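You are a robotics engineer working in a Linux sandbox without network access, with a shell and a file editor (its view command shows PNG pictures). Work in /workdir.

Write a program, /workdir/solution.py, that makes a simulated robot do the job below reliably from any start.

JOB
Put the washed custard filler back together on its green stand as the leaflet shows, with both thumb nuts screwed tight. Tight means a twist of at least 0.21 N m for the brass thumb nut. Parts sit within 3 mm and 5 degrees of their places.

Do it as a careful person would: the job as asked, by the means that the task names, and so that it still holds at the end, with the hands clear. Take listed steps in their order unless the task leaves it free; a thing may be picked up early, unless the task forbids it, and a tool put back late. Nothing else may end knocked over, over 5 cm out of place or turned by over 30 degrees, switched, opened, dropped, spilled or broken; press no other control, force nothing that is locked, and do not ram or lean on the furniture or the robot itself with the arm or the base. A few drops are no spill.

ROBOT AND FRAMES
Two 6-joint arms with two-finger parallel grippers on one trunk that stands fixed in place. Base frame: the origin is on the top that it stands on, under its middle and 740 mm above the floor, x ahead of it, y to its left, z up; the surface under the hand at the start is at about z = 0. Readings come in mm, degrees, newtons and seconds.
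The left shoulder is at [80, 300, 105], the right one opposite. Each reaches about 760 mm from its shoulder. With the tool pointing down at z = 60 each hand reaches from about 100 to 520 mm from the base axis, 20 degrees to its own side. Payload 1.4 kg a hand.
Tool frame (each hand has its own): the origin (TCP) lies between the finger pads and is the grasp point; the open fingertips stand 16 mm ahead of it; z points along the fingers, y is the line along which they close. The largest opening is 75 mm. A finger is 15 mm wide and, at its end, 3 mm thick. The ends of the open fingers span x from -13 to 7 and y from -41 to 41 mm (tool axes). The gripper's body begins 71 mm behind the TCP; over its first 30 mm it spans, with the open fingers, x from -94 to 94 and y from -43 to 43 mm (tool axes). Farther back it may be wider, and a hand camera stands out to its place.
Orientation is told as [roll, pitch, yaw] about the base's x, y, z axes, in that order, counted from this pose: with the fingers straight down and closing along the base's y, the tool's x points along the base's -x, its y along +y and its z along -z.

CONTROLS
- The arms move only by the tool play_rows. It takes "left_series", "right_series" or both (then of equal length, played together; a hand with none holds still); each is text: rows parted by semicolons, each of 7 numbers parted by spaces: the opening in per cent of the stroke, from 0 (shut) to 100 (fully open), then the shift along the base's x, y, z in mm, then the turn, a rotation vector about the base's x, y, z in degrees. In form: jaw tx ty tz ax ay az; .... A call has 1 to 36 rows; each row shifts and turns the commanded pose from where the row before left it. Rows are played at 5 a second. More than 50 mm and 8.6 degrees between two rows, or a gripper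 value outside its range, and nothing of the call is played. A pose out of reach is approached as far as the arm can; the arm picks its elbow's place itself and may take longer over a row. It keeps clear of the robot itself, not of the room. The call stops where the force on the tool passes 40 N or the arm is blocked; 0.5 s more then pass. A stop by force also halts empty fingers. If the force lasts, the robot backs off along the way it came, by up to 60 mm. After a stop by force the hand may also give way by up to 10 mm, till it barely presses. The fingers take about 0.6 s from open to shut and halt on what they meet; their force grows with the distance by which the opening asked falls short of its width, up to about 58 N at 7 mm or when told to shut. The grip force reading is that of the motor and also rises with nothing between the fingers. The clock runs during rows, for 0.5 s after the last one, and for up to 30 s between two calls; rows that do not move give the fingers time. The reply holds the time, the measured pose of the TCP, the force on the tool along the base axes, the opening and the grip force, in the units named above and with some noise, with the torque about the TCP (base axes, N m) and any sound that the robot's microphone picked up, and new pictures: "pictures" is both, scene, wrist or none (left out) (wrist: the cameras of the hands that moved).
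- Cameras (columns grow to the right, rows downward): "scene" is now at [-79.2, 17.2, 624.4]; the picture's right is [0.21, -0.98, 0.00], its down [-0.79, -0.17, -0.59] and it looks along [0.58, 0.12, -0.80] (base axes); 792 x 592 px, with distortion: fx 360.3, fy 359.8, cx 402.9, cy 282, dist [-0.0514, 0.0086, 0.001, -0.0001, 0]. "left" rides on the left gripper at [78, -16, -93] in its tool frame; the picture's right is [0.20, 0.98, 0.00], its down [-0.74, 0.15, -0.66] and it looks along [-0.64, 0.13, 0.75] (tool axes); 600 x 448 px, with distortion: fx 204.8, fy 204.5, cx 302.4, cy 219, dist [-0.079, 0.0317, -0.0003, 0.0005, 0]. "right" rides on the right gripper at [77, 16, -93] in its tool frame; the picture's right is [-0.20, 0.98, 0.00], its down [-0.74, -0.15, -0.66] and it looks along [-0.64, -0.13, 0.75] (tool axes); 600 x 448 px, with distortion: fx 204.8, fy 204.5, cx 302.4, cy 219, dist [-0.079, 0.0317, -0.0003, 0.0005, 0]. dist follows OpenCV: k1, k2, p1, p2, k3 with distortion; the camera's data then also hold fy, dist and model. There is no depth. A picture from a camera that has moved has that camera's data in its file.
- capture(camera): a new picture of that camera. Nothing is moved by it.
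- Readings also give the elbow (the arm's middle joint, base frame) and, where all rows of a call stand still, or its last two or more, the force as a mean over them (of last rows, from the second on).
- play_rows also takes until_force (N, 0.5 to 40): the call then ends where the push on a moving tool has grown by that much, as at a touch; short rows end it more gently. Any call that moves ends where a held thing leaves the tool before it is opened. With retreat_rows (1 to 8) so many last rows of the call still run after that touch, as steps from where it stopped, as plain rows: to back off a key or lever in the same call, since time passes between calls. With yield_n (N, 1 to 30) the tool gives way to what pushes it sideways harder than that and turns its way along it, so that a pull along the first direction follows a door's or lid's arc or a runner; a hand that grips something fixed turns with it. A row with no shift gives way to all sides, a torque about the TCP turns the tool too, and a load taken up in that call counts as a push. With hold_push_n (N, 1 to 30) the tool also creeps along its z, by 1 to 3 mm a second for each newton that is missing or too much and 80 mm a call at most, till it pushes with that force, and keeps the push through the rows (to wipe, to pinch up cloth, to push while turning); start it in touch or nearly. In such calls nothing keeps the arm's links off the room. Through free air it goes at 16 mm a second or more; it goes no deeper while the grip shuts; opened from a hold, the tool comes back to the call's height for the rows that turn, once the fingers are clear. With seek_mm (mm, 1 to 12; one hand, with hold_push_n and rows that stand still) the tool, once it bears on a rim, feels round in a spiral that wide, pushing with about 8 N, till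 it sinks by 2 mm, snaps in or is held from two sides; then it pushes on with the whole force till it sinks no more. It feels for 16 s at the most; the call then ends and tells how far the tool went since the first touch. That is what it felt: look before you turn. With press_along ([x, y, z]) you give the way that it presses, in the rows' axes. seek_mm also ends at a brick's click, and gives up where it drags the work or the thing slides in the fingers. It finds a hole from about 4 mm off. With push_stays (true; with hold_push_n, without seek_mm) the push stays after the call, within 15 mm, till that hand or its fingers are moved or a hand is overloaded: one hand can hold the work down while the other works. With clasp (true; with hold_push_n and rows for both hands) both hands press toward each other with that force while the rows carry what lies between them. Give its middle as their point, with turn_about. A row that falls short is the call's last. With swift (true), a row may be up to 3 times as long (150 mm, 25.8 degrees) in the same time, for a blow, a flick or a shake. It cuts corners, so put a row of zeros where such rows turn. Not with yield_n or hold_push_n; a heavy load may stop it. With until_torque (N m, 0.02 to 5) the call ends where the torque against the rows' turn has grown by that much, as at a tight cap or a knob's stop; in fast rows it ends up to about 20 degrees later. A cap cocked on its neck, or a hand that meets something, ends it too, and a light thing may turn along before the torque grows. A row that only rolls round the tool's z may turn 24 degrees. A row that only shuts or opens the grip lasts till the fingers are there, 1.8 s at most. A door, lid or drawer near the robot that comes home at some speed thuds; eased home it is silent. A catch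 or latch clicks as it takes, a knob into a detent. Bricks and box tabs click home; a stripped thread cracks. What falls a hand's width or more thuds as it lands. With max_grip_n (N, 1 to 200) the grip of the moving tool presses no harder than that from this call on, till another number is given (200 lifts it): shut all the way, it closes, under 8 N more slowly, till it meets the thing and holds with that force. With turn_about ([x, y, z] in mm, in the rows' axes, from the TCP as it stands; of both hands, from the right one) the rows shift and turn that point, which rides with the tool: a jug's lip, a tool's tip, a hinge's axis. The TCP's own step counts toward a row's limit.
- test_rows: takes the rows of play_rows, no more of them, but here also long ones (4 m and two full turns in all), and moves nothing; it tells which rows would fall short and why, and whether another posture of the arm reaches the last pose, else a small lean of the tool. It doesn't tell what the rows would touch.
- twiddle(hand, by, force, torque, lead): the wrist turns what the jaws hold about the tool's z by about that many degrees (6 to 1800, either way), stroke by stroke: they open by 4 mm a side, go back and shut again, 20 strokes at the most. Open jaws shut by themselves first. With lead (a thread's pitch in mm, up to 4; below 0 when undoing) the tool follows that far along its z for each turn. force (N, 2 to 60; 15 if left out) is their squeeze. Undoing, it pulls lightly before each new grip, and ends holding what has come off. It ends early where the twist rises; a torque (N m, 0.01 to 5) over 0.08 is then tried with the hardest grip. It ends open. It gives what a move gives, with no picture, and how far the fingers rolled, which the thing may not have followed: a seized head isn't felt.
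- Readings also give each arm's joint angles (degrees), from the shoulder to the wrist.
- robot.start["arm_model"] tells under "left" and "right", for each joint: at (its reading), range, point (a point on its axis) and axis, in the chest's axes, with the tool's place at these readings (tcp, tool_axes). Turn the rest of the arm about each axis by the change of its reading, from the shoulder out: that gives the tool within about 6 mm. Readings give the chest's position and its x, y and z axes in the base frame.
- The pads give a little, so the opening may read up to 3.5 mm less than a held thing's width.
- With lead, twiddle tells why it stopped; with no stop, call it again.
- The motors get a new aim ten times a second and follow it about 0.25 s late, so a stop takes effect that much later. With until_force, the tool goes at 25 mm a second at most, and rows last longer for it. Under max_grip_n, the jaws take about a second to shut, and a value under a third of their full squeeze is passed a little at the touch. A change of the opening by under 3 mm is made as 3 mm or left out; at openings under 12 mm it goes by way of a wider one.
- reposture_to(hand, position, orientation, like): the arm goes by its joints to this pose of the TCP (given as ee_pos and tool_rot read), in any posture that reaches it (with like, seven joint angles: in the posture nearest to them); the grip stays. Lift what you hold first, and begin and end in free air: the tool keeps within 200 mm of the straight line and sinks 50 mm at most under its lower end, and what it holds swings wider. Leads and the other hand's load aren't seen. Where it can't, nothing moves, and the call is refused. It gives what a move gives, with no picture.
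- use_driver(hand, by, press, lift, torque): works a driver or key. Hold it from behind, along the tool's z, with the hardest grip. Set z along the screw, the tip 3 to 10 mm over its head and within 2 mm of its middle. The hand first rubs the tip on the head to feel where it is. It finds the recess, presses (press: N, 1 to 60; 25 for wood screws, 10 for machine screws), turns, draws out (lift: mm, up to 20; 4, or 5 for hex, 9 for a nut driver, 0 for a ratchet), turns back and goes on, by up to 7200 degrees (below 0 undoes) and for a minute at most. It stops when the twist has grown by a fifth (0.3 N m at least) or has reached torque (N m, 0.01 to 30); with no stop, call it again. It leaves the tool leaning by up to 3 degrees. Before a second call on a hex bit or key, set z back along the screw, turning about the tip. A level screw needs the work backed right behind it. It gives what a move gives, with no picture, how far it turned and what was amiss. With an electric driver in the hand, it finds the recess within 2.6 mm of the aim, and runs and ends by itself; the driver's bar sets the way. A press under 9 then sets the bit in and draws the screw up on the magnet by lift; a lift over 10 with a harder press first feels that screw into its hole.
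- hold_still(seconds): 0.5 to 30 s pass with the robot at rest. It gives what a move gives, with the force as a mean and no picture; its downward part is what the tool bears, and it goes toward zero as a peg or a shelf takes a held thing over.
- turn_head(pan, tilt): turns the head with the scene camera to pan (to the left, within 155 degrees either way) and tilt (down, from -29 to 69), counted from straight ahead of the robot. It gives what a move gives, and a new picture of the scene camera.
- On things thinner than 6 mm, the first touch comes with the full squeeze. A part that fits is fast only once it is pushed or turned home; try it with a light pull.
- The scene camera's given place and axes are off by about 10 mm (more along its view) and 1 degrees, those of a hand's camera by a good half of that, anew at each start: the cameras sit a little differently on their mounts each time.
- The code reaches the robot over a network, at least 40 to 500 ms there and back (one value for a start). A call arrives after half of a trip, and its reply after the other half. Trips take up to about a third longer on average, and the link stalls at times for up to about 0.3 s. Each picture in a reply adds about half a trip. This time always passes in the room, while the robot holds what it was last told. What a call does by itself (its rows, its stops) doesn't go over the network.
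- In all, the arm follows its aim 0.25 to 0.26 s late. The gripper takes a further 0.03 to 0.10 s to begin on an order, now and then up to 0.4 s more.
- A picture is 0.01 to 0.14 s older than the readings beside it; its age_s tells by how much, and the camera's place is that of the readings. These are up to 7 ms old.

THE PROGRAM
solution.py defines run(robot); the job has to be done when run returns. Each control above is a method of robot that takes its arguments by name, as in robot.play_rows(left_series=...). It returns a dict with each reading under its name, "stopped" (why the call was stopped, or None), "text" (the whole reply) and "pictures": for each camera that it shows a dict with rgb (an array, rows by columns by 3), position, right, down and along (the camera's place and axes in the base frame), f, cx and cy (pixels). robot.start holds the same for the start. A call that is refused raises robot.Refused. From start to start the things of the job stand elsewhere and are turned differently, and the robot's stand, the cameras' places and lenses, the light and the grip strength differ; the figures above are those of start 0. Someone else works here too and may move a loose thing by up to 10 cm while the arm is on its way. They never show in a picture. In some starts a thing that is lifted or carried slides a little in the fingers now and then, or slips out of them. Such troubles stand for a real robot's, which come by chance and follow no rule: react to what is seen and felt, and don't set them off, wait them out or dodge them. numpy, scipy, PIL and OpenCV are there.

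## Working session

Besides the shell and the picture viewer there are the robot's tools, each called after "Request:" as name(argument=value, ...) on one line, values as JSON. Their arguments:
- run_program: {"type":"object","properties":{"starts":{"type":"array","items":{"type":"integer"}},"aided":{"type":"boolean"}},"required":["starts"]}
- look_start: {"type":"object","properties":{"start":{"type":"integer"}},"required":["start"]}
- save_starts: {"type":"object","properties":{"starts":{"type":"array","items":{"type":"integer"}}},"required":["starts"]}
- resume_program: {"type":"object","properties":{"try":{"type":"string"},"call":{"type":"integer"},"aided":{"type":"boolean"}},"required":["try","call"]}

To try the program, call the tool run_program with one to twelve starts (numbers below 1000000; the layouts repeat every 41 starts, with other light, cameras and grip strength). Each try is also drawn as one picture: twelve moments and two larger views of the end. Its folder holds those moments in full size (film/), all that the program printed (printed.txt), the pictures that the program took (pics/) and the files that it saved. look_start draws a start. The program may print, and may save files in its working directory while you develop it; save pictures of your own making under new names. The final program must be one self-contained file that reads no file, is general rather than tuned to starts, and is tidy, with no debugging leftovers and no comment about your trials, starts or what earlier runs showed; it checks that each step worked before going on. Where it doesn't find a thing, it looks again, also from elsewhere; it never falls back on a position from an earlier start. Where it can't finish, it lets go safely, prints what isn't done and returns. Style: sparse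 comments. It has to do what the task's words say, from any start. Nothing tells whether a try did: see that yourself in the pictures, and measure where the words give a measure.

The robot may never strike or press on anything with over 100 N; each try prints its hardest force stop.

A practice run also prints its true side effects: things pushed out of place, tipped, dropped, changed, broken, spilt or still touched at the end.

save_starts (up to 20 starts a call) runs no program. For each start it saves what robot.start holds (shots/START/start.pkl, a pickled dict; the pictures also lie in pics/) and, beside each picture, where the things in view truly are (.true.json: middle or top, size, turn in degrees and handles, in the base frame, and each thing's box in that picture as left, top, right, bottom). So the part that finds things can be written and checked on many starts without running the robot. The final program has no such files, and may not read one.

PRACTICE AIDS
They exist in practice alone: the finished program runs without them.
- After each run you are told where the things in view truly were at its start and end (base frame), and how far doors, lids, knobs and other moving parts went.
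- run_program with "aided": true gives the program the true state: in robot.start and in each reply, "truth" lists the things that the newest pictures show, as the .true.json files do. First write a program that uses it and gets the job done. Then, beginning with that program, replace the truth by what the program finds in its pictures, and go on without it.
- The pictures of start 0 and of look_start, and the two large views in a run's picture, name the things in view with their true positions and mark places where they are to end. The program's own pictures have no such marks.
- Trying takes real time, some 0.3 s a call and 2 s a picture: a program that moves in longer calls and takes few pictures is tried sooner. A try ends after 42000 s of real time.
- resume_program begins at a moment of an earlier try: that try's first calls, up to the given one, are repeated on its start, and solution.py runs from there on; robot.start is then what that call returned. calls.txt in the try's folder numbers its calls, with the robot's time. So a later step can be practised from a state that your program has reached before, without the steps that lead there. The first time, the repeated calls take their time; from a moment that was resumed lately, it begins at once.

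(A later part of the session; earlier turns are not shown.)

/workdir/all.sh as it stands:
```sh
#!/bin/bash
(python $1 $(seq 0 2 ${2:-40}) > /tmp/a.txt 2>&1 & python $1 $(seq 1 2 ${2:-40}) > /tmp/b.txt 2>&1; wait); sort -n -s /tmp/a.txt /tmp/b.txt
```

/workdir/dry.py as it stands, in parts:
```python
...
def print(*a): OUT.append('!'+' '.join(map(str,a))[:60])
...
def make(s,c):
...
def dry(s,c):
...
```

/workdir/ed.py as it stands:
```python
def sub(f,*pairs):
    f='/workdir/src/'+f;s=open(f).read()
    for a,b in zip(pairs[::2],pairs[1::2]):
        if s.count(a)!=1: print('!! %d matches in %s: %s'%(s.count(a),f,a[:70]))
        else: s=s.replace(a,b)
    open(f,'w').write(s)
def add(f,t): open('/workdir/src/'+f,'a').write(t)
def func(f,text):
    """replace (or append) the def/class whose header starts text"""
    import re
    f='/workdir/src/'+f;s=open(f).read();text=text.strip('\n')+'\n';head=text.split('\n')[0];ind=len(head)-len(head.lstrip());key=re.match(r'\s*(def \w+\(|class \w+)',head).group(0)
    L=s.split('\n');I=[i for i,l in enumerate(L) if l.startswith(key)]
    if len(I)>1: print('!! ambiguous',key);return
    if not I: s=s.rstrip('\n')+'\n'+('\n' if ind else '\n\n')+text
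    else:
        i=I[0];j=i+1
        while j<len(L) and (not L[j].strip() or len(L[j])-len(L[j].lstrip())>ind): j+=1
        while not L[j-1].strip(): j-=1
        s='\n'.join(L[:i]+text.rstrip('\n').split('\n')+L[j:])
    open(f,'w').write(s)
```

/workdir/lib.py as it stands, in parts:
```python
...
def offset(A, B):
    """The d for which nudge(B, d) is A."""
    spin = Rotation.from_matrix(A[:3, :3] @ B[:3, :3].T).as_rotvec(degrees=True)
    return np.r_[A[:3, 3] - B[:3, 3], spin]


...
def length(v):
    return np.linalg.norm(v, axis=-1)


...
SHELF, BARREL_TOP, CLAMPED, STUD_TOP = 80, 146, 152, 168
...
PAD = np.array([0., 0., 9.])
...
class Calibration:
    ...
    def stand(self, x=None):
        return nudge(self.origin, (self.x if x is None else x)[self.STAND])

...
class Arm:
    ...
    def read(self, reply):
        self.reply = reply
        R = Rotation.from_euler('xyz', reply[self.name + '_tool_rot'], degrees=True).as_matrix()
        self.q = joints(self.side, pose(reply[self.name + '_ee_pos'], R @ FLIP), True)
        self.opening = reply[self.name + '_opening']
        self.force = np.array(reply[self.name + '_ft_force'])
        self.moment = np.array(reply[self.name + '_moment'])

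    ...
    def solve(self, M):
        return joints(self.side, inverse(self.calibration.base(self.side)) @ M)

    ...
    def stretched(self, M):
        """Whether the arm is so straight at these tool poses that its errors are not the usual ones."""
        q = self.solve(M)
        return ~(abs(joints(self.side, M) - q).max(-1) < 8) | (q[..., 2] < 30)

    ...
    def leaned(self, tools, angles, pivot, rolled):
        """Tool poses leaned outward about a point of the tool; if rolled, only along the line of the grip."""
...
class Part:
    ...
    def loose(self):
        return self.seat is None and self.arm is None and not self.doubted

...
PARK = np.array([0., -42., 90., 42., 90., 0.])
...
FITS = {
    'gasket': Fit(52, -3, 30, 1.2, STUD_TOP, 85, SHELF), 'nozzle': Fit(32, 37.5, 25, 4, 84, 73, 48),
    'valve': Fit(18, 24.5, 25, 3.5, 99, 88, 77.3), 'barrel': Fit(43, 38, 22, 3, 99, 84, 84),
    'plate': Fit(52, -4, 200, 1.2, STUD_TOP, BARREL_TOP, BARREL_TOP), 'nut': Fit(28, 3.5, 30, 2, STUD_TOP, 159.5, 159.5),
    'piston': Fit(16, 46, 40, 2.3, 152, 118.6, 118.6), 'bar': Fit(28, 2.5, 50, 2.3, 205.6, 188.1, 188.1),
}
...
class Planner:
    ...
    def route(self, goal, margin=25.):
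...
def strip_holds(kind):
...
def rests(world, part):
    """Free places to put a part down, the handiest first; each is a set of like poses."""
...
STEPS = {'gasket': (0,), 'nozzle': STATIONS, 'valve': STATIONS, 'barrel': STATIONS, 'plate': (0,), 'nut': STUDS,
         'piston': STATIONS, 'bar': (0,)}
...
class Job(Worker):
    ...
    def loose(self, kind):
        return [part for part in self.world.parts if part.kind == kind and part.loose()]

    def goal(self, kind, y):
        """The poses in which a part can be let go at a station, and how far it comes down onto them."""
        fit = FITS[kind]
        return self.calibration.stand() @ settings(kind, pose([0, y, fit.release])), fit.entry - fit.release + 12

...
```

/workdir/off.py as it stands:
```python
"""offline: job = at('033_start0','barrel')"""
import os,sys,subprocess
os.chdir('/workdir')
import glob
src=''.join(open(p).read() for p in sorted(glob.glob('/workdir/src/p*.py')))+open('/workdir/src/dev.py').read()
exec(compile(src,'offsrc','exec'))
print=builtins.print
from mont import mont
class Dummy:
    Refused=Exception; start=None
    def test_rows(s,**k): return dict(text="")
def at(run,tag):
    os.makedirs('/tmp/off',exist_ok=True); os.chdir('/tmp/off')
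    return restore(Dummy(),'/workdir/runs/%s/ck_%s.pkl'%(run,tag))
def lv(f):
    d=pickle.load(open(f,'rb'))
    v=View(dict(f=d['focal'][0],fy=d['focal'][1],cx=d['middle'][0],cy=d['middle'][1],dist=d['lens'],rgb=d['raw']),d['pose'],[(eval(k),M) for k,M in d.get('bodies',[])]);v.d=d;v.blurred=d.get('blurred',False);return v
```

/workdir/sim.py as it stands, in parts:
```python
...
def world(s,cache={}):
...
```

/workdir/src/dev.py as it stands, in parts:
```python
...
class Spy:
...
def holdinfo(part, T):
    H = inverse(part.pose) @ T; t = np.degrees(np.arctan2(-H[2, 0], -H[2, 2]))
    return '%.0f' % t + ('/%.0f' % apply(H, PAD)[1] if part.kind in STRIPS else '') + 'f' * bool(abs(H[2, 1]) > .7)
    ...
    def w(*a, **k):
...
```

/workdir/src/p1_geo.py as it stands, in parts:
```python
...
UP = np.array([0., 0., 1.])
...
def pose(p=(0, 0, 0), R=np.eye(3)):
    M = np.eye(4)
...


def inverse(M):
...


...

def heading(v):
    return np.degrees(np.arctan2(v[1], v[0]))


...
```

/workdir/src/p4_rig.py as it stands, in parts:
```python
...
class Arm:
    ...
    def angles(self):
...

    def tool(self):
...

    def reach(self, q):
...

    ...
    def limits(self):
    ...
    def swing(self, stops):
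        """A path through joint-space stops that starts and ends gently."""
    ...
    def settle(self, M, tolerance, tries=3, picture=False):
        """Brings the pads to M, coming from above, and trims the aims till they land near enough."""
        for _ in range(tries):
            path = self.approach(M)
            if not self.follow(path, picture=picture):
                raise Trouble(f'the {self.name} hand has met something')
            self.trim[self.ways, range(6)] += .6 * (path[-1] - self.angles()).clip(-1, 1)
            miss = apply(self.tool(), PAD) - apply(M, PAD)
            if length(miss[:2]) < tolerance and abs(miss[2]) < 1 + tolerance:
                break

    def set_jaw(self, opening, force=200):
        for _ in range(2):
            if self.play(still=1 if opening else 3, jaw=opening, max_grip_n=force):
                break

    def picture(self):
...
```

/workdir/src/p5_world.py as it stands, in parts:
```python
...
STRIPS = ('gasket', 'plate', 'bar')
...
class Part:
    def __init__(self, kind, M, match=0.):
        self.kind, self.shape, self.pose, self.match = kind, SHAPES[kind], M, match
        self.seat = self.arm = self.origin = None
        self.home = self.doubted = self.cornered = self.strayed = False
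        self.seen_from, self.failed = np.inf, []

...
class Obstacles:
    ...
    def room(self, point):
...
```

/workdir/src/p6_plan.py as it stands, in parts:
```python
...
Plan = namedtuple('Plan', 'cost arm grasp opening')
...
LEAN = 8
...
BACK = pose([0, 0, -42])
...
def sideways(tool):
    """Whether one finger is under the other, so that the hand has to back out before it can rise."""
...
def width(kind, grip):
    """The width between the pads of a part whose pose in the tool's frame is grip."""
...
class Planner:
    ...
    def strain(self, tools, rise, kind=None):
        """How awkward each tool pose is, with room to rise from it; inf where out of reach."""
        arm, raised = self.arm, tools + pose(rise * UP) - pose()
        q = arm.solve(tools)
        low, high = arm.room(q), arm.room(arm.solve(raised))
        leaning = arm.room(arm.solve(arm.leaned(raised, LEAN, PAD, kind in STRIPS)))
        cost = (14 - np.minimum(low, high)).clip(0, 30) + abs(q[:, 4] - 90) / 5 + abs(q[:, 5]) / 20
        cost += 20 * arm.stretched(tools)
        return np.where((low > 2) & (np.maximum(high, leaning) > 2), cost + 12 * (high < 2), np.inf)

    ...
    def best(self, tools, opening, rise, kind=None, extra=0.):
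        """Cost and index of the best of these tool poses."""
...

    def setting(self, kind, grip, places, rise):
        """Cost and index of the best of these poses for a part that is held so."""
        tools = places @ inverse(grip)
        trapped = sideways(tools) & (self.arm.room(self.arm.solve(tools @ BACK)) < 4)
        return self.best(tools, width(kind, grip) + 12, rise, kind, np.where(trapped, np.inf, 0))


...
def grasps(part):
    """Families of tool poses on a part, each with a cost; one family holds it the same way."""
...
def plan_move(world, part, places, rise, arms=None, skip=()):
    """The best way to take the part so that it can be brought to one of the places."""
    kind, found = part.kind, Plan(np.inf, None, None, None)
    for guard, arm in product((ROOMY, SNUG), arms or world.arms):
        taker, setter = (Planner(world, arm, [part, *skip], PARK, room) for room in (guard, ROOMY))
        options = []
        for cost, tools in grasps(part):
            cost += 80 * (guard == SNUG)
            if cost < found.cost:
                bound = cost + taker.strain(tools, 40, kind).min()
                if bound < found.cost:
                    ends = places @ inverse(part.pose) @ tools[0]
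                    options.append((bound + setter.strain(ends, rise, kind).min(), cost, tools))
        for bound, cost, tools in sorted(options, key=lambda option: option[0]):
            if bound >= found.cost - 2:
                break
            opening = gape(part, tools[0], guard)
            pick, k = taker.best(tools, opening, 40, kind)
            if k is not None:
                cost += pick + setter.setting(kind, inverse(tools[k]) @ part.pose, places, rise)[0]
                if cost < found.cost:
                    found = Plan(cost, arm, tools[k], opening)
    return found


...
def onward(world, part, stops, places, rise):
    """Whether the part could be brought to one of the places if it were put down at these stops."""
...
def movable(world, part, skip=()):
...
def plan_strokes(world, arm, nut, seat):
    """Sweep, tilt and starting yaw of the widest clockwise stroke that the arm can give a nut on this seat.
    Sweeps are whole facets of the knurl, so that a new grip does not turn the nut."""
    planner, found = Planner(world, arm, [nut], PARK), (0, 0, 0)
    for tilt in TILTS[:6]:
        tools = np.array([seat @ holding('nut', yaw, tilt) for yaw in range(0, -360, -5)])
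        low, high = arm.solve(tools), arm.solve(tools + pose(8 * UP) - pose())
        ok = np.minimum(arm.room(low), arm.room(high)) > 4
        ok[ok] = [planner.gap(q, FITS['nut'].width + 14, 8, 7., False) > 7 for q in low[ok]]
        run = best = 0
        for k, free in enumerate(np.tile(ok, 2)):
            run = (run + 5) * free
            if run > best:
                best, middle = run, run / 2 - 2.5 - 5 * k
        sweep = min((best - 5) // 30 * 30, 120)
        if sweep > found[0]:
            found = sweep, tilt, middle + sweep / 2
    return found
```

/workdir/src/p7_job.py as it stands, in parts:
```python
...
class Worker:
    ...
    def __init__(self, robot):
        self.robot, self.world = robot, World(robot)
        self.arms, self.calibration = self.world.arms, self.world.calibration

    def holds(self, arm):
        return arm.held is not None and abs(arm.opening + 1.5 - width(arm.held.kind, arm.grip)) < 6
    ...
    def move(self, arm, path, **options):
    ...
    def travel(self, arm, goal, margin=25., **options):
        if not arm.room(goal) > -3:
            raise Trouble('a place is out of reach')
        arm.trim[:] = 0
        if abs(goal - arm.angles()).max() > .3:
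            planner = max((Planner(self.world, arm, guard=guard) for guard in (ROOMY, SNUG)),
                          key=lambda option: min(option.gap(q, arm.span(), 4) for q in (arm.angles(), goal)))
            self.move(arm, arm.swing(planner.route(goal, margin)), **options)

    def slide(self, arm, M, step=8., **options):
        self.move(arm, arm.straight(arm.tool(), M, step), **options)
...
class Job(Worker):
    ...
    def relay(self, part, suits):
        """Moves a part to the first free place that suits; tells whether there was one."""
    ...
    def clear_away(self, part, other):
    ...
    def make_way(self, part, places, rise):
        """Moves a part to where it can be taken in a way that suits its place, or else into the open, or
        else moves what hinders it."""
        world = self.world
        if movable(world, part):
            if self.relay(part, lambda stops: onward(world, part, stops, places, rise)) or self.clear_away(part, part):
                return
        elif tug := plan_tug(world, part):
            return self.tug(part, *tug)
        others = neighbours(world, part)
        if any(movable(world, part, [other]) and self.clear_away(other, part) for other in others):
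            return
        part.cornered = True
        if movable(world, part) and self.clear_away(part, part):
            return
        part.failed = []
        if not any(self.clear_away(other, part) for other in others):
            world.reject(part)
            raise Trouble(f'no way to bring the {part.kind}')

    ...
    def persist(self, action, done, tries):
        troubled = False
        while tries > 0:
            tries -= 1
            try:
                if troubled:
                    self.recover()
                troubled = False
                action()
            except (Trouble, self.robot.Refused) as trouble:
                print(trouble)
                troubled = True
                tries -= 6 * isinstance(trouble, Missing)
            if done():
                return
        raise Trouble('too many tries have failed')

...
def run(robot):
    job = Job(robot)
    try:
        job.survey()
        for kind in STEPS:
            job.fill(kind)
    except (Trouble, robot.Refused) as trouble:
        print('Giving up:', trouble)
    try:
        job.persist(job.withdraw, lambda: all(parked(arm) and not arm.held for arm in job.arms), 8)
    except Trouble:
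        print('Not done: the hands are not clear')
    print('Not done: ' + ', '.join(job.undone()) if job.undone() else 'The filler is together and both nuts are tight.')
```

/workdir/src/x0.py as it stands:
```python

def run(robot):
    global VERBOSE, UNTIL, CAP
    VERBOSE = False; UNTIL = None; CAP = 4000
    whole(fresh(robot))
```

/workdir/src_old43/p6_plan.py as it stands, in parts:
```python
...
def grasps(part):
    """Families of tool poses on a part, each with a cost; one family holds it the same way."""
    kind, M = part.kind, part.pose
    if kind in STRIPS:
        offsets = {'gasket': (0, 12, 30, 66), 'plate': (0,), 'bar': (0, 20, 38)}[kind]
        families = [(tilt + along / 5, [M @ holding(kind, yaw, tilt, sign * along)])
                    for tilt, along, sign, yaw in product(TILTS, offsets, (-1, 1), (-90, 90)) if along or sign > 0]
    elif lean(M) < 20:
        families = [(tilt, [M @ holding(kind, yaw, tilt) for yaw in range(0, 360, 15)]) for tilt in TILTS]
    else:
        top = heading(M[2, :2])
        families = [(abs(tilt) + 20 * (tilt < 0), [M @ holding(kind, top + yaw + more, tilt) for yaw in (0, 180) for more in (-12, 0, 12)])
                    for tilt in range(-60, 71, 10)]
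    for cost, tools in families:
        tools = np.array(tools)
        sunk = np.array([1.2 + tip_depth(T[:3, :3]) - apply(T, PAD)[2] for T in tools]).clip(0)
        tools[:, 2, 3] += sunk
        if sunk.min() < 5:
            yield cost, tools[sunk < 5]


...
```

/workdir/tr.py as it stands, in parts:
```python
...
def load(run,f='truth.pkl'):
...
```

```bash
cd /workdir; cat > /tmp/e.py <<'E'
from ed import *
sub('p5_world.py',"self.home = self.doubted = self.cornered = self.strayed = False","self.home = self.doubted = self.cornered = self.strayed = self.awkward = False")
sub('p6_plan.py',
'''    def setting(self, kind, grip, places, rise):
        """Cost and index of the best of these poses for a part that is held so."""
        tools = places @ inverse(grip)
        trapped = sideways(tools) & (self.arm.room(self.arm.solve(tools @ BACK)) < 4)
        return self.best(tools, width(kind, grip) + 12, rise, kind, np.where(trapped, np.inf, 0))
''','''    def clumsiness(self, tools, kind, awkward):
        """A far-reaching arm is too unsteady for fine work, unless an awkward pose has to do."""
        arm = self.arm
        straight = np.nan_to_num(62 - arm.solve(tools)[:, 2]).clip(0) * (kind in STRIPS)
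        unsteady = arm.stretched(tools) | (straight > 12) | (kind in STRIPS) & (tools[:, 2, 2] > -.65)
        trapped = sideways(tools) & (arm.room(arm.solve(tools @ BACK)) < 4)
        return np.where(trapped | unsteady & (not awkward), np.inf, straight + 40 * unsteady)

    def setting(self, kind, grip, places, rise, awkward=True):
        """Cost and index of the best of these poses for a part that is held so."""
        tools = places @ inverse(grip)
        return self.best(tools, width(kind, grip) + 12, rise, kind, self.clumsiness(tools, kind, awkward))
''',
'''                    options.append((bound + setter.strain(ends, rise, kind).min(), cost, tools))
''','''                    bound += (setter.strain(ends, rise, kind) + setter.clumsiness(ends, kind, part.awkward)).min()
                    options.append((bound, cost, tools))
''',
"setter.setting(kind, inverse(tools[k]) @ part.pose, places, rise)[0]","setter.setting(kind, inverse(tools[k]) @ part.pose, places, rise, part.awkward)[0]",
'''        low, high = arm.solve(tools), arm.solve(tools + pose(8 * UP) - pose())
        ok = np.minimum(arm.room(low), arm.room(high)) > 4
''','''        low, high = arm.solve(tools), arm.solve(lifted(tools, 8))
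        ok = (np.minimum(arm.room(low), arm.room(high)) > 4) & ~arm.stretched(lifted(tools, 20))
        ok &= planner.strain(tools, 30) < np.inf
''',
"arm, raised = self.arm, tools + pose(rise * UP) - pose()","arm, raised = self.arm, lifted(tools, rise)")
sub('p1_geo.py','''def heading(v):''','''def lifted(poses, height):
    return poses + pose(height * UP) - pose()


def heading(v):''')
sub('p7_job.py',
'''        if movable(world, part):
            if self.relay(part, lambda stops: onward(world, part, stops, places, rise)) or self.clear_away(part, part):
                return
''','''        if movable(world, part):
            if self.relay(part, lambda stops: onward(world, part, stops, places, rise)):
                return
            if not part.awkward or self.clear_away(part, part):
                part.awkward = True
                return
''')
E
./py /tmp/e.py && python build.py dev.py x0.py && python lint.py && time C="1" ./all.sh dry.py
```

```text
unused globals set()
attrs never set ['cost', 'simplices', 'width', 'OPEN', 'start', 'SLACK', 'search', 'STIFFNESS', 'turn_head', 'Refused', 'DRIFT', 'STAND', 'entry', 'play_rows', 'test_rows', 'SAG', 'FRICTION', 'catch', 'equations', 'SCENE', 'groups', 'CENTRES']
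attrs never read ['force']
long lines 12
unused palm {'side'}
Still running in the background as job /tmp/bash_jobs.1000/459f2fdc34c2 (pid 19547).
```

```bash
tail -n +6 /tmp/bash_jobs.1000/459f2fdc34c2/stdout
```

```text
0 c1  19s
1 c1 noz>l[150,-75,8] screw:L90 q48 24s
2 c1 pla:R q57(35/-12) bar:R q57(45/-0) 21s
3 c1 gas:R q61(38/-66) pla:R q61(28/0) screw:R90 q47 19s
4 c1  18s
5 c1  21s
6 c1 bar>l[305,-110,16] bar:R q51(53/58) 181s
7 c1 pla>r[255,-80,16] bar:RS q32(45/58) 146s
8 c1  15s
9 c1  15s
10 c1  14s
11 c1 gas:R q57(35/-66) screw:R90 q48 bar:R q59(38/15) 19s
12 c1 bar:R q49(45/58) 15s
13 c1  17s
14 c1 pla:R q61(38/-12) bar:R q55(45/0) 15s
15 c1 gas:R q34(24/-66) pla:R q49(38/-12) bar:R q57(45/-30) 16s
16 c1 bar:R q56(45/-58) 17s
17 c1  16s
18 c1 pla:R q55(31/-0) bar:R q56(38/-15) 16s
19 c1 screw:L90 q49 127s
20 c1 gas:R q53(38/-66) pla:R q60(31/0) 16s
21 c1 gas:R q60(35/-66) pla:R q60(24/0) screw:R90 q49 17s
22 c1  202s
23 c1  210s
24 c1 gas:R q59(35/-66) screw:L90 q50 bar:R q60(35/0) 20s
25 c1 bar>r[305,-110,16] 20s
26 c1  16s
27 c1 bar:RS q53(45/-58) 16s
28 c1 bar>r[255,-60,16] 21s
29 c1 gas:R q48(38/-66) pla:R q55(31/-0) screw:L90 q49 bar:R q56(38/30) 17s
30 c1 screw:R90 q55 19s
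31 c1 gas:R q60(10/-0) screw:L90 q54 18s
32 c1  20s
33 c1 gas:R q55(31/-66) screw:L90 q52 21s
34 c1 bar>r[175,0,0] 70s
35 c1 bar>r[305,-210,16] 20s
36 c1 pla:R q44(38/-12) pickS-bar bar:R q47(45/30) 21s
37 c1 gas:R q55(38/-66) screw:L90 q49 bar:R q59(38/0) 17s
38 c1 pla:R q56(38/-12) bar>r[305,-210,16] 18s
39 c1  15s
40 c1 gas:R q49(38/-66) pla:R q56(31/0) 17s
```

```bash
cd /workdir; cat > /tmp/a.py <<'E'
exec(open('/workdir/dry.py').read().split("if __name__")[0])
for s,kind in ((6,'bar'),(7,'bar'),(12,'bar'),(27,'bar'),(36,'bar'),(15,'gasket'),(36,'plate'),(29,'gasket')):
    job=make(s,1);w=job.world
    for k in STEPS:
        if k==kind: break
        for p,y in zip([p for p in w.parts if p.kind==k],STEPS[k]): p.seat=pose([0,y,FITS[k].seat if k!='nut' else CLAMPED]);p.home=True
    p=job.loose(kind)[0];places,rise=job.goal(kind,0);S=job.calibration.stand()
    pr(s,kind,'stand',S[:2,3].round(),round(heading(S[:3,1])),'part',p.pose[:3,3].round(),round(heading(p.pose[:3,1])),'rails',w.fixtures['rails'][1][:2,3],'rests',len(list(rests(w,p))))
    for arm in job.arms:
        pl=Planner(w,arm,[p],PARK);o=[]
        for c,H in strip_holds(kind):
            cost,k=pl.setting(kind,inverse(H),places[:1],rise)
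            if k is not None: o.append((round(cost+c),holdinfo(Part(kind,pose()),H),int(arm.solve(places[k]@H)[2]),int(arm.stretched(places[k]@H))))
        pr('  ',arm.name,len(o),sorted(o)[:6])
E
python /tmp/a.py
```

```text
6 bar stand [365. 200.] 90 part [468.  53.   0.] -96 rails [ 395. -110.] rests 144
   left 6 [(64, '45/-30f', 158, 0), (70, '45/-44f', 156, 0), (85, '28/-30f', 148, 0), (89, '62/-44f', 162, 0), (90, '28/44f', 159, 0), (106, '21/44f', 155, 0)]
   right 42 [(69, '45/-30f', 103, 0), (76, '45/-44f', 107, 0), (76, '55/-44f', 90, 0), (77, '55/-30f', 85, 0), (77, '55/30f', 60, 0), (79, '45/30f', 84, 0)]
7 bar stand [315. 250.] 90 part [ 470. -124.    0.] -138 rails [345. -60.] rests 120
   left 0 []
   right 23 [(84, '28/-30f', 107, 0), (88, '28/44f', 83, 0), (90, '69/-44f', 93, 0), (91, '73/-30f', 93, 0), (93, '73/-44f', 97, 0), (93, '76/-30f', 95, 0)]
12 bar stand [350. 192.] 86 part [ 536. -156.    8.] 125 rails [ 395. -110.] rests 140
   left 2 [(74, '45/-44f', 160, 0), (109, '21/44f', 159, 0)]
   right 43 [(71, '45/-58', 53, 0), (79, '55/-44f', 91, 0), (81, '55/-30f', 86, 0), (81, '55/30f', 60, 0), (82, '62/30f', 70, 0), (83, '28/-30f', 117, 0)]
27 bar stand [350. 176.] 94 part [ 515. -188.    8.] -37 rails [ 345. -160.] rests 108
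   left 68 [(56, '-17/0', 90, 0), (58, '-17/-15', 90, 0), (58, '-31/-30', 98, 0), (59, '-31/-44', 98, 0), (59, '31/-44', 82, 0), (60, '-35/-15', 100, 0)]
   right 56 [(67, '45/-30f', 117, 0), (70, '45/-58', 56, 0), (72, '45/44f', 96, 0), (73, '45/-44f', 96, 0), (74, '45/-44f', 120, 0), (76, '55/-44f', 106, 0)]
36 bar stand [368. 117.] 92 part [ 534. -212.    0.] -91 rails [ 395. -210.] rests 156
   left 81 [(57, '-31/-15', 89, 0), (58, '-31/-30', 88, 0), (58, '-35/0', 92, 0), (59, '-35/-15', 92, 0), (59, '-38/0', 94, 0), (62, '-31/-44', 88, 0)]
   right 58 [(64, '45/-30f', 127, 0), (66, '45/30f', 87, 0), (67, '45/-44f', 109, 0), (67, '45/44f', 109, 0), (72, '45/-44f', 130, 0), (72, '45/30f', 113, 0)]
15 gasket stand [420. 101.] -109 part [ 305. -210.   16.] 90 rails [ 395. -210.] rests 21
   left 18 [(81, '-24/30', 77, 0), (82, '-17/66', 75, 0), (84, '-24/48', 78, 0), (86, '-24/66', 78, 0), (87, '-31/30', 79, 0), (89, '-31/48', 80, 0)]
   right 3 [(66, '31/48', 71, 0), (88, '24/66', 64, 0), (93, '28/48', 65, 0)]
36 plate stand [368. 117.] 92 part [ 395. -210.   16.] 90 rails [ 395. -210.] rests 40
   left 73 [(40, '-17/0', 92, 0), (44, '-24/0', 96, 0), (45, '-17/-12', 91, 0), (45, '-17/12', 92, 0), (46, '24/0', 81, 0), (48, '28/0', 84, 0)]
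   right 16 [(68, '45/-28', 68, 0), (72, '38/-28', 55, 0), (74, '38/-12', 50, 0), (74, '38/-44', 60, 0), (76, '45/-44', 71, 0), (82, '35/-44', 54, 0)]
29 gasket stand [393.  17.] 89 part [ 305. -310.   16.] 90 rails [ 395. -310.] rests 11
   left 20 [(62, '35/-48', 78, 0), (62, '38/-48', 82, 0), (64, '31/-48', 73, 0), (65, '28/48', 86, 0), (65, '38/-66', 79, 0), (67, '35/-66', 75, 0)]
   right 15 [(61, '38/48', 75, 0), (64, '28/-48', 82, 0), (64, '35/48', 70, 0), (66, '38/66', 70, 0), (69, '31/-48', 85, 0), (72, '24/-48', 78, 0)]
```

```bash
cd /workdir; cat > /tmp/e.py <<'E'
from ed import *
func('p6_plan.py','''
    def clumsiness(self, tools, rise, kind, awkward):
        """What it costs that a far-reaching arm is unsteady where the part meets its guides; inf where it is
        too much so, unless an awkward pose has to do."""
        arm, raised = self.arm, lifted(tools, rise - 10)
        raised = arm.leaned(raised, (2 - arm.room(arm.solve(raised))).clip(0, LEAN), PAD, kind in STRIPS)
        straight = np.nan_to_num(62 - arm.solve(raised)[:, 2]).clip(0) * (kind in STRIPS)
        unsteady = arm.stretched(raised) | (straight > 17)
        trapped = sideways(tools) & (arm.room(arm.solve(tools @ BACK)) < 4)
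        return np.where(trapped | unsteady & (not awkward), np.inf, straight + 40 * unsteady)
''')
sub('p6_plan.py',"self.clumsiness(tools, kind, awkward)","self.clumsiness(tools, rise, kind, awkward)",
"setter.clumsiness(ends, kind, part.awkward)","setter.clumsiness(ends, rise, kind, part.awkward)",
"kind, found = part.kind, Plan(np.inf, None, None, None)","kind, families, found = part.kind, list(grasps(part)), Plan(np.inf, None, None, None)",
'''        for cost, tools in grasps(part):
            cost += 80''','''        for cost, tools in families:
            cost += 80''')
E
./py /tmp/e.py && python build.py dev.py x0.py && python lint.py >/dev/null && time ONLY="gasket plate bar" C="1 2" ./all.sh dry.py | grep -v "c[0-9]  [0-9]s"
```

```text
3 c1 gas:R q61(38/-66) 6s
3 c2 gas:R q56(38/66) pla:R q62(31/0) 6s
6 c1 bar>l[305,-110,16] bar:R q51(53/58) 9s
7 c1 pla>r[255,-80,16] bar>r[255,-60,16] bar:R q59(53/58) 12s
7 c2 bar>r[255,-60,16] bar:R q58(53/58) 8s
10 c2 bar>r[305,-110,16] bar:R q51(53/-58) 8s
12 c1 bar>r[305,-110,16] bar:R q63(53/-44) 7s
12 c2 bar>l[305,-110,16] bar:R q62(53/-58) 10s
14 c1 pla:R q61(38/-12) bar:R q55(45/0) 7s
14 c2 pla:R q61(35/-12) 7s
15 c1 gas:L q60(38/-48) pla>r[305,-230,16] 11s
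15 c2 gas>r[305,-230,16] gas:R q53(31/-48) pla:R q55(38/-12) 10s
16 c1 bar:R q56(45/-58) 6s
16 c2 bar:R q54(45/-58) 6s
17 c2  11s
19 c1  10s
20 c1 gas:R q61(17/66) pla:R q60(31/0) 8s
20 c2 gas:R q60(10/-66) 6s
23 c2  10s
25 c1 bar:R q51(53/-58) 5s
25 c2 bar:R q53(53/-58) 5s
27 c1 pickS-bar 6s
27 c2 pickS-bar 6s
28 c1 bar>r[255,-60,16] 8s
28 c2 bar>r[255,-60,16] 8s
29 c1 gas:R q55(17/-66) pla:R q55(31/-0) bar:R q56(38/30) 6s
29 c2 pla:R q58(31/0) bar:R q58(38/30) 8s
31 c1 gas:R q60(10/-0) 7s
34 c1 bar>r[305,-110,16] bar:R q64(53/-58) 8s
34 c2 bar>r[305,-110,16] 7s
35 c1 bar>r[305,-210,16] 8s
35 c2 bar>r[305,-210,16] 8s
36 c1 pickS-bar bar:R q36(38/44) 6s
36 c2 pla:R q54(38/-12) bar:R q53(45/15) 6s
37 c1 gas:R q61(17/66) 8s
37 c2 gas:R q60(17/66) pla:R q61(31/0) 8s
38 c1 pla:R q56(38/-12) bar>r[305,-210,16] 9s
38 c2 pla:R q52(38/-12) bar>r[305,-210,16] 8s
39 c2 bar:R q58(53/30) 6s
40 c1 gas:R q54(17/66) pla:R q56(31/0) 8s
40 c2 gas:R q55(24/66) pla:R q62(38/12) bar:R q59(45/-30) 8s
real	4m59.793s
user	9m50.581s
sys	0m1.681s
```

```bash
cd /workdir; awk -F'[][ ]' '$2>=225 && $2<=275' runs/061_start12/log.txt | cut -c1-200; python pl.py 061_start12 247 262; cat pl.py
```

```text
[227 660s p79] !! play_rows None {'left hand out of reach, approached as far as the arm can': "row 1 (row 1: the arm would meet the robot's body; short by 5.0 mm and 2.0 degrees)"}
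[227 660s p79] >> the left arm was stopped: it fell short
[230 662s p79] back_off True
[234 671s p81] !! play_rows None {'left hand out of reach, approached as far as the arm can': "row 1 (row 1: the arm would meet the robot's body; short by 5.0 mm and 2.0 degrees)"}
[234 671s p81] >> the left arm was stopped: it fell short
[237 673s p81] back_off True
[247 697s p84] pick ('nut', 'left', [77.0, 90.0, -1.0], '9')
[255 723s p86] enter ('nut', array([0.5, 0.3, 0. ]))
[257 730s p86] lower [ -13.7 -122.2  162.8]
[260 734s p87]    q nut False [0.1  0.23 1.  ]
[261 739s p88]    q nut False [-0.04  0.06  1.  ]
[262 745s p89]    q nut False [-0.12  0.28  1.  ]
[262 745s p89] on_seat ('nut', -122.0, None)
[262 745s p89] doubt ('nut', [355.0, 319.0, 8.0], 'verify')
[262 745s p89] >> the nut is not in its place
[264 748s p90] scan hand ['nut'] -> ['nut'] 4.6s
[266 757s p91] scan head ['nut'] -> ['nut'] 3.2s
[267 761s p92] scan head ['nut'] -> ['nut'] 4.3s
[268 768s p93] adopt nut [373. 320. 164.] lean 42 match 1.06
[268 768s p93] scan head ['nut'] -> [] 1.9s
[269 775s p94] examine ('nut', [370.0, 317.0, 164.0], 39, 1.4)
[273 791s p97] refine nut False [-0.02  0.    1.  ] at [539.65 108.22   1.77] lean 0.2 jump [0. 0. 0. 0. 0. 0.]
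[273 791s p97] refine nut False [-0.02  0.    1.  ] at [539.65 108.22   1.77] lean 0.2 jump [0. 0. 0. 0. 0. 0.]
[273 791s p97] doubt ('nut', [540.0, 108.0, 10.0], 'reject')
[273 791s p97] >> the nut is not where it was
[275 793s p98] adopt nut [528. 203.  10.] lean 0 match 1.31
[275 793s p98] scan hand ['nut'] -> [] 0.3s
247 1 nut [ 85 -12 124  54  95  37] [ 1.3 -0.4  1.1 -1.6  1.1  1.1] [-1  0 -3] [254.5 120.8  50. ] True
248 1 nut [-3  8 73 84 88 -9] [ 0.2 -1.9  5.  -2.4  0.5 -0.2] [-3 -1 -4] [  -8.  -122.2  193.3] True
249 1 nut [-3  6 77 83 89 -9] [ 0.8 -3.2  5.4 -4.   1.5  1. ] [4 1 2] [  -1.  -122.4  183.1] True
250 1 nut [-2  6 78 82 89 -9] [ 0.7 -3.5  5.2 -4.1  1.4  1. ] [3 1 2] [  -1.  -121.4  181.4] True
251 1 nut [-2  4 83 78 89 -8] [ 0.7 -3.   4.4 -3.3  1.4  0.8] [2 0 1] [  -1.6 -121.9  168.1] True
252 1 nut [-2  6 78 82 89 -9] [-0.  -0.7  2.4 -1.9  0.1  0. ] [-3 -1 -3] [  -2.6 -121.7  181.3] True
253 1 nut [-2  4 80 80 89 -9] [ 0.9 -2.8  4.4 -3.2  1.5  1. ] [3 1 2] [  -0.4 -123.1  181.3] True
254 1 nut [-2  4 81 80 89 -9] [ 0.8 -2.9  3.9 -2.9  1.4  1. ] [3 1 2] [  -1.2 -122.2  177.8] True
255 1 nut [-2  3 85 77 90 -9] [ 0.6 -2.8  4.1 -3.2  1.2  0.8] [3 1 2] [   0.1 -121.4  164.1] True
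256 1 nut [-3  2 86 76 89 -9] [-0.3 -2.5  3.9 -2.9 -0.5  1.2] [1 0 1] [  -0.5 -121.7  163.9] True
257 1 nut [-2  3 86 73 90 -8] [ 0.6 -2.7  4.3 -0.6  1.3  0.9] [4 1 1] [ -13.7 -122.2  162.8] True
258 1 nut [-2  3 84 75 90 -8] [ 0.4 -0.7  2.4 -1.9  0.5  0.4] [-2  0 -3] [ -12.9 -122.7  171.8] True
259 1 nut [-2  3 84 75 89 -9] [ 0.4 -0.8  2.5 -2.3  0.5  0.5] [-2  0 -1] [ -11.4 -122.7  171.9] True
260 1 None [-2  6 73 84 89 -9] [-0.1 -0.9  3.  -2.3  0.1 -0. ] [-2 -1 -3] [  -9.5 -122.2  217. ] True
261 1 None [-38  -4 104  61  59  69] [-0.3 -0.5  1.4 -1.1 -0.3  0.5] [2 3 1] [ -22.7 -183.6  183.7] True
262 1 None [  5 -23 112  41 113 -35] [ 1.  -2.2  3.9 -3.5  1.8 -0.8] [1 1 1] [ -19.3 -171.9  219. ] True
from tr import load
import numpy as np,sys
np.set_printoptions(precision=1,suppress=True,linewidth=200)
for p in load(sys.argv[1],'plays.pkl'):
    if int(sys.argv[2])<=p['call']<=int(sys.argv[3]): print(p['call'],p['side'],p['held'],p['q'].round().astype(int),(p['aim']-p['q']),p['force'].round().astype(int),p['foot'][:3,3],p['ok'])
```

```bash
cd /workdir; cat > /tmp/a.py <<'E'
from tr import load
import numpy as np,sys,glob
np.set_printoptions(precision=1,suppress=True,linewidth=200)
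for p in load('061_start12','follow.pkl'):
    if 215<=p['call']<=300: print(p['call'],p['side'],p['held'],p['q'].round().astype(int),p['miss'],p['n'],p['ok'],round(p['unsure'],2),round(float(p['room']),1))
E
./py /tmp/a.py; grep -E "^ *(24[6-9]) " runs/061_start12/calls.txt | cut -c1-900
```

```text
216 1 plate [ 16   2  87  80  67 -79] [ 0.7  1.1  0.3 -0.   0.3  0.4] 9 True 0.05 5.5
217 1 plate [ 16   2  87  79  67 -79] [ 0.6 -0.1  0.6 -0.4  0.   0.1] 8 True 0.05 5.5
224 1 None [ 89 -13 113  64  95  26] [ 1.5  0.   0.8 -0.3 -0.3 -0.3] 25 True 0.05 20.5
225 1 None [ 89 -12 127  48  92  11] [-0.7  1.4 -0.3  0.4 -0.1 -0.4] 6 True 0.05 36.9
226 1 None [ 90 -10 129  45  93  12] [ 0.7  0.4 -0.1  0.2 -0.1  0.1] 9 True 0.05 39.7
227 1 None [ 90 -11 130  45  93  12] [ 1.   0.8 20.8  0.2 -0.3  0. ] 5 False 0.05 37.9
231 1 None [ 89 -13 114  64  95  26] [-0.4  2.  -4.7  0.5 -0.4  0.3] 7 True 1.5 20.4
232 1 None [ 88 -11 128  48  94  25] [-1.9  1.7 -3.3  0.7  0.2 -0.2] 6 True 0.52 36.2
233 1 None [ 89 -10 129  46  95  26] [ 0.6  0.3 -1.7  0.2 -0.2  0.4] 8 True 0.32 38.9
234 1 None [ 89 -10 130  46  95  26] [ 0.9  0.3 19.1  0.4 -0.4  0.4] 4 False 0.23 37.9
238 1 None [ 88 -13 114  66  97  40] [ 0.5  1.5 -3.3  0.3 -0.3  0.1] 7 True 1.5 18.8
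239 1 None [ 88 -11 127  50  96  39] [-1.8  0.9 -2.9  1.   0.3  0.1] 6 True 0.52 34.5
240 1 None [ 88 -10 129  47  97  40] [ 1.4  0.  -3.3  0.4  0.1  0.3] 9 True 0.32 37.2
241 1 None [ 89 -11 129  48  97  40] [-0.5  1.1 -0.5  0.2 -0.3  0.1] 9 True 0.23 37.2
242 1 None [ 88  -9 133  43  96  40] [-2.   0.9  3.   0.2  0.4 -0.4] 5 True 0.18 38.0
243 1 None [ 88  -9 133  42  96  39] [ 1.1  0.7  7.3 -0.   0.6  0. ] 8 True 0.15 37.0
244 1 None [ 88  -9 133  42  96  39] [ 0.4  2.   5.9  0.4  1.  -0.1] 8 True 0.13 37.0
245 1 None [ 88  -9 134  42  96  39] [ 1.7  3.5  5.3  0.4  0.5 -0.1] 8 True 0.12 37.0
248 1 nut [-3  8 73 84 88 -9] [ 8.   0.2 11.3 -1.3  0.  -0.2] 21 True 0.1 3.3
249 1 nut [-3  6 77 83 89 -9] [ 1.5  0.6 10.1 -0.9  1.   0.2] 13 True 0.09 5.4
250 1 nut [-2  6 78 82 89 -9] [ 1.4 -0.6  8.5 -0.3  0.9 -0.1] 10 True 0.09 5.4
253 1 nut [-2  4 80 80 89 -9] [ 1.2  0.8  8.2 -0.1 -0.5  0.2] 10 True 0.08 5.6
254 1 nut [-2  4 81 80 89 -9] [ 1.9 -0.1  4.8  0.  -0.6 -0.1] 8 True 0.08 5.6
261 1 None [-38  -4 104  61  59  69] [ 0.  -2.2  6.8 -0.5 -0.8  0.1] 19 True 0.07 24.4
262 1 None [  5 -23 112  41 113 -35] [ 1.5  1.6  7.4 -0.8  0.8  0.2] 25 True 0.07 46.7
265 1 None [ -2 -41  86  38  87  -2] [ 0.3  0.5  7.4 -0.4  0.  -0.8] 13 True 0.07 41.9
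269 1 None [-24   4  88  67  78  64] [-1.8 -3.2 -3.9 -1.2  0.9 -0.5] 17 True 0.07 18.6
270 1 None [ 23  40  49  62  87 -10] [ 2.1 -0.9  7.6 -0.3  0.  -0.6] 18 True 0.06 25.6
271 1 None [ 22  40  63  47  85 -10] [ 0.1 -2.2  7.8 -0.6  0.8 -0.3] 6 True 0.06 40.2
272 1 None [23 40 67 44 86 -9] [ 1.7  2.9  7.1 -0.6  0.2  0. ] 10 True 0.06 42.6
273 1 None [23 40 67 43 87 -9] [-0.9 -1.1  2.5  0.1  0.2 -0.3] 8 True 0.06 42.6
276 1 None [ 1 14 99 17 71 41] [ 0.9 -0.6  4.5 -0.6 -0.1 -0.7] 13 True 0.06 66.1
277 1 None [13 39 49 68 89 -6] [ 2.9  0.6  5.5 -0.3 -0.  -0.3] 15 True 0.06 18.3
278 1 None [12 38 65 54 88 -6] [-0.7 -1.5  3.4 -0.6  0.6 -0.3] 6 True 0.06 32.7
279 1 None [13 39 67 51 89 -5] [ 0.3  0.6  3.1 -0.   0.4 -0.1] 9 True 0.06 35.1
280 1 None [13 39 68 50 89 -5] [-0.5  1.4 -0.5  0.1  0.4  0.2] 8 True 0.06 35.1
281 1 None [13 38 74 45 88 -5] [-1.7 -1.  -0.7 -0.3  0.7 -0.6] 5 True 0.05 40.8
282 1 None [13 38 76 43 89 -5] [ 0.6 -0.7  3.3 -0.4 -0.4  0.1] 8 True 0.05 42.0
283 1 None [13 38 76 43 89 -5] [ 0.1  0.5  0.  -0.2  0.1 -0.2] 8 True 0.05 42.0
286 1 nut [42 14 70 74 92  5] [ 2.4 -3.1 -0.2 -0.3  0.3 -0.2] 18 True 0.05 11.2
287 1 nut [41 13 72 73 92  5] [ 1.5  2.3  1.7  0.3  0.9 -0. ] 9 True 0.05 13.2
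288 1 nut [42 12 73 72 93  5] [ 0.1 -0.4  1.9 -0.1 -0.2  0.1] 8 True 0.05 13.2
291 1 nut [42 13 73 72 92  5] [-0.1  0.9  0.8  0.   0.2 -0.2] 9 True 0.05 13.2
294 1 nut [42 13 73 72 93  5] [-0.4 -0.6 -0.1  0.1  0.1  0.2] 9 True 0.05 13.1
300 1 None [-3  0 76 77 87 -9] [ 1.  -2.2  2.8 -0.1  0.  -0.8] 13 True 0.05 8.6
246 694.7 s play_rows
247 696.8 s play_rows
248 702.0 s play_rows
249 705.6 s play_rows
```

```bash
cd /workdir; cat > /tmp/a.py <<'E'
from tr import load
import numpy as np,sys,glob
np.set_printoptions(precision=1,suppress=True,linewidth=200)
A=[]
for d in sorted(glob.glob('runs/055*')+glob.glob('runs/061*')):
    F=[p for p in load(d[5:],'follow.pkl') if p['n']>=14 and p['ok']]
    A+=[(np.linalg.norm(p['miss'][:3]),p['held']=='plate') for p in F if p['unsure']<.15 and p['room']>1.5]
    print(d[5:],[(p['call'],round(float(np.linalg.norm(p['miss'][:3])))) for p in F if p['unsure']<.15 and p['room']>1.5 and np.linalg.norm(p['miss'][:3])>6][:12])
A=np.array(A);print(np.percentile(A[:,0],[50,75,90,95,99]),np.percentile(A[A[:,1]>0,0],[50,75,90,95,99]))
E
./py /tmp/a.py
```

```text
055_start1 [(54, 7), (175, 8), (240, 7), (310, 7), (470, 8), (491, 9)]
055_start10 []
055_start11 [(305, 7), (532, 7)]
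055_start13 [(315, 8), (323, 8), (355, 7)]
055_start14 [(71, 7), (196, 8), (520, 6), (543, 7), (568, 6), (608, 8)]
055_start2 [(85, 8), (217, 10)]
055_start23 [(141, 6)]
055_start24 [(15, 6), (62, 6), (200, 10), (594, 6)]
055_start27 [(22, 6), (588, 7), (596, 7)]
055_start36 [(214, 6), (222, 9), (228, 8), (299, 9)]
055_start9 [(16, 7), (92, 9), (156, 6), (292, 6), (318, 6), (329, 6), (346, 6), (375, 8), (381, 13), (410, 11), (429, 9), (439, 6)]
061_start12 [(16, 6), (177, 10), (248, 14), (261, 7), (262, 8), (270, 8), (277, 6)]
061_start15 []
061_start16 [(17, 8)]
061_start18 [(15, 7), (212, 11)]
061_start20 [(59, 6), (160, 7), (176, 6), (249, 7)]
061_start21 []
061_start25 [(87, 11), (645, 6)]
061_start3 [(9, 7), (177, 8), (309, 7), (507, 7), (551, 6)]
061_start4 [(11, 7), (76, 6), (95, 8)]
061_start7 []
[2.5 3.6 5.  6.2 8.6] [2.4 2.9 4.2 4.5 5.3]
```

```bash
cd /workdir; cat > /tmp/e.py <<'E'
from ed import *
sub('p4_rig.py',
'''            self.trim[self.ways, range(6)] += .6 * (path[-1] - self.angles()).clip(-1, 1)
''','''            self.trim[self.ways, range(6)] += .5 / (self.unsure + .8) * (path[-1] - self.angles()).clip(-1, 1)
''',
'''            if length(miss[:2]) < tolerance and abs(miss[2]) < 1 + tolerance:
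                break
''','''            if length(miss[:2]) < tolerance and abs(miss[2]) < 1 + tolerance:
                break
        self.suspect(M, 3)

    def suspect(self, M, usual):
        """Landing unusually far from M hints that the guard has changed the robot's aim without a word."""
        self.unsure += max(length(offset(self.tool(), M)[:3]) - usual, 0) / 4
''')
sub('p7_job.py',
'''            self.move(arm, arm.swing(planner.route(goal, margin)), **options)
''','''            self.move(arm, arm.swing(planner.route(goal, margin)), **options)
            arm.suspect(arm.reach(goal.clip(*arm.limits())), 6)
''',
"except (Trouble, self.robot.Refused) as trouble:","except self.mishaps as trouble:",
"except (Trouble, robot.Refused) as trouble:","except job.mishaps as trouble:",
'''        self.arms, self.calibration = self.world.arms, self.world.calibration
''','''        self.arms, self.calibration = self.world.arms, self.world.calibration
        self.mishaps = Trouble, robot.Refused, ArithmeticError, LookupError, ValueError
''')
E
./py /tmp/e.py; cat src/p2*.py | sed -n 95,200p
```

```text
            if abs(c) < .9 and z1 - z0 > 3:
                for a in np.arctan2(e[1], e[0]) + np.arccos(c) * np.array([-1, 1]):
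                    d = np.array([np.cos(a), np.sin(a), 0])
                    curves.append(line(d * r0 + [0, y, z0], d * r1 + [0, y, z1], 3))
        curves = np.vstack(curves)
        if not self.planes:
            rays = eye - curves[:, :3]
            curves = curves[abs((rays * curves[:, 3:]).sum(1)) < .93 * length(rays)]
        return curves if self.clear else curves[~self.hides(curves[:, :3], eye)]


def lathe(profile, rings=(), **more):
    return Shape(turned(profile), edges=[ring(*p) for p in rings], **more)


def strip(half_x, half_y, height, holes, colour, corner=3):
    edges = [edge for z in (0, height) for edge in border(half_x, half_y, z, corner) + [ring(r, z, y) for r, y in holes]]
    return Shape(hulls=[box((-half_x, half_x), (-half_y, half_y), (0, height))], edges=edges, colour=colour)


STATIONS, STUDS = (-76, 0, 76), (-122, 122)
SHELF, BARREL_TOP, CLAMPED, STUD_TOP = 80, 146, 152, 168
FOOT, BOARD = box((-55, 55), (-140, 140), (0, 8)), box((-27, 27), (-136, 136), (66, SHELF))
STAND = Shape(
    [c for y in STUDS for c in turned([(9, 8), (9, 66), (4, 66), (4, 167), (3, STUD_TOP)], y)],
    [FOOT, BOARD],
    border(55, 140, 0, 14) + border(55, 140, 8, 14) + border(27, 136, 66) + border(27, 136, SHELF)
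    + [ring(11.5, SHELF, y) for y in STATIONS] + [ring(3, STUD_TOP, y) for y in STUDS],
    'green', Shape(hulls=[FOOT]))
STUD_HOLES = [(4.4, y) for y in STUDS]
PISTON_HEAD = [(14, 0), (16, 4), (16, 13), (6, 13), (6, 33.4), (21, 33.4), (21, 42.5)]
SHAPES = {
    'gasket': strip(26, 136, 4, [(11.9, y) for y in STATIONS] + STUD_HOLES, 'blue'),
    'plate': strip(26, 136, 6, [(16.5, y) for y in STATIONS] + STUD_HOLES, 'steel'),
    'bar': strip(14, 100, 18, [(4.8, y) for y in STATIONS], 'walnut', 8),
    'nozzle': lathe([(6, 0), (11.5, 16), (11.5, 36), (16, 36), (16, 48), (14.3, 51)],
                    [(6, 0), (16, 36), (14.3, 51)], colour='white',
                    marks=[ring(14.3, 51), *[ring(5.9, 51)] * 3, *[ring(3.7, 0)] * 4]),
    'valve': lathe([(2, 0), (3.6, 3.3), (3.6, 21.7), (8.8, 21.7), (8.8, 32.6), (7, 34.8)],
                   [(2, 0), (8.8, 21.7), (8.8, 32.6), (7, 34.8)], colour='red'),
    'barrel': lathe([(21.5, 0), (21.5, 62)], [(21.5, 0), (21.5, 62), (17.8, 62)], colour='amber'),
    'nut': lathe([(8.8, 0), (8.8, 5), (14, 5), (14, 17)], [(8.8, 0), (14, 5), (14, 17)],
                 colour='brass', marks=[ring(4.2, 17), ring(4.2, 17), ring(5, 0)]),
    'piston': lathe(PISTON_HEAD + [(8, 42.5), (8, 69.5), (4.2, 69.5), (4.2, 84), (2.2, 87)],
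                    [(14, 0), (16, 13), (21, 33.4), (21, 42.5), (8, 42.5), (8, 69.5)],
                    colour='black', painted=lathe(PISTON_HEAD)),
    'rack': strip(55.5, 100, 46, [], 'beech'),
}
PLATED_STAND = Shape(STAND.cones, [FOOT, BOARD, box((-26, 26), (-136, 136), (BARREL_TOP, CLAMPED))],
                     [STAND.edges, SHAPES['plate'].edges + np.r_[BARREL_TOP * UP, 0, 0, 0]], 'green', STAND.painted)

# Each row: which finger (0 is the body), then both ends of an edge of the right gripper.
GRIPPER_EDGES = np.array([
    (-1, 8.3, -1.0, 9.7, 8.2, -4.3, -8.7), (-1, 7.7, -5.2, -12.4, 6.7, -23.5, -53.1),
    (-1, -7.7, 0.8, 10.5, -51.1, -2.1, -36.6), (-1, 3.7, -0.1, 15.1, -4.7, -0.1, 14.9),
    (1, 1.5, 0, 14.4, -12.6, 0.1, 4.6), (1, -17.4, 0.2, -1.7, -50.1, 2.5, -36.6),
    (1, 8.3, 2.5, 9.4, 7.9, 6.6, -12.6), (1, 6.9, 8.1, -15.5, 3.6, 27.3, -54.3),
    (1, 6.3, 25.2, -55.8, 6.4, 25.2, -62.3), (-1, 6.6, -22.5, -57, 7.3, -21.7, -70.4),
    (0, -10.2, 4.1, -66.7, -12.2, 27.8, -66.2), (0, -7.2, -41.4, -82.9, -7.2, -41.5, -86.9),
    (0, -8.1, 36, -81.4, -9.8, 36.4, -84.9)])
# Sections of a finger: z, its x range, its thickness.
FINGER = [(15.5, (-6, 6), 2.5), (9, (-10, 8.3), 3), (-11, (-26, 8.3), 7), (-55, (-68, 8), 27), (-72, (-90, 8), 27)]
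PAD = np.array([0., 0., 9.])
MOUNTS = {1: pose([76.5, -16.4, -94.4], turn([-34.36, -27.94, 74.7])),
          -1: pose([77.9, 15.8, -94.0], turn([-29.5, -36.23, 96.82]))}


@lru_cache(maxsize=None)
def fingers(opening):
    sections = [[box(xs, (s * opening / 2, s * (opening / 2 + thick)), [z]) for z, xs, thick in FINGER]
                for s in (-1, 1)]
    return Shape(hulls=[np.vstack(part) for f in sections for part in (f[:3], f[2:])], step=7)


@lru_cache(maxsize=None)
def palm(side):
    barrel = np.vstack([ring(30, -90)[::3, :3], ring(30, -190)[::3, :3]]) - [44, 0, 0]
    return Shape(hulls=[box((-94, 8), (-43, 43), (-90, -66)), barrel], step=10)


@lru_cache(maxsize=None)
def camera(side):
    body = apply(MOUNTS[side], box((-15, 15), (-15, 15), (-28, 2)))
    return Shape(hulls=[body, np.vstack([body[0::2] / 2 + body.mean(0) / 2, box([-16], (-8, 8), (-150, -100))])])


def gripper_edges(side, opening):
    shift = np.outer(GRIPPER_EDGES[:, 0], [0, opening / 2, 0])
    ends = [(GRIPPER_EDGES[:, k:k + 3] + shift) * [1, -side, 1] for k in (1, 4)]
    return Shape(hulls=[np.vstack(ends)], edges=[line(a, b, 2.5) for a, b in zip(*ends)], clear=True)


LINKS = [Shape(hulls=[box((-34, 34), (-36, 36), (-30, 230)), box((-42, 42), (-48, 48), (190, 305))], step=22),
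         Shape(hulls=[box((-35, 75), (-45, 45), (-35, 98)), box((60, 275), (-32, 32), (28, 92))], step=22),
         Shape(hulls=[box((-36, 36), (-36, 36), (-105, 30))], step=16)]
PEDESTAL = Shape([(44, 0, 44, 60, 0), (52, 60, 52, 135, 0)], [box((-38, 38), (-102, 102), (0, 12))])
MAST = Shape([(46, 0, 46, 25, 0)], [np.vstack([box((-25, 25), (-25, 25), [0]), box((-130, -60), (-30, 30), [560])])])
RAILS = Shape(hulls=[box((-125, 100), (y - 10, y + 10), (0, 16)) for y in (-38, 38)], colour='beech', edges=[
    line([-125, y, 16], [100, y, 16]) for y in (-48, -28, 28, 48)] + [
    line([x, y - 9, 16], [x, y + 9, 16], 3) for x in (-125, 100) for y in (-38, 38)])
LEAFLET = Shape(
    hulls=[np.vstack([box((0, 190), (-212, 212), [0]), box((152, 162), (-212, 212), [264])])], clear=True,
    edges=[line([x, -208, z], [x, 208, z]) for x, z in ((0, 0), (152, 264))]
    + [line([0, y, 0], [152, y, 264]) for y in (-212, 212)])
WALL = Shape(hulls=[box((-500, 500), (0, 60), (0, 700))])
DOT = Shape(hulls=[box((-1, 1), (-1, 1), (-1, 1))])
```

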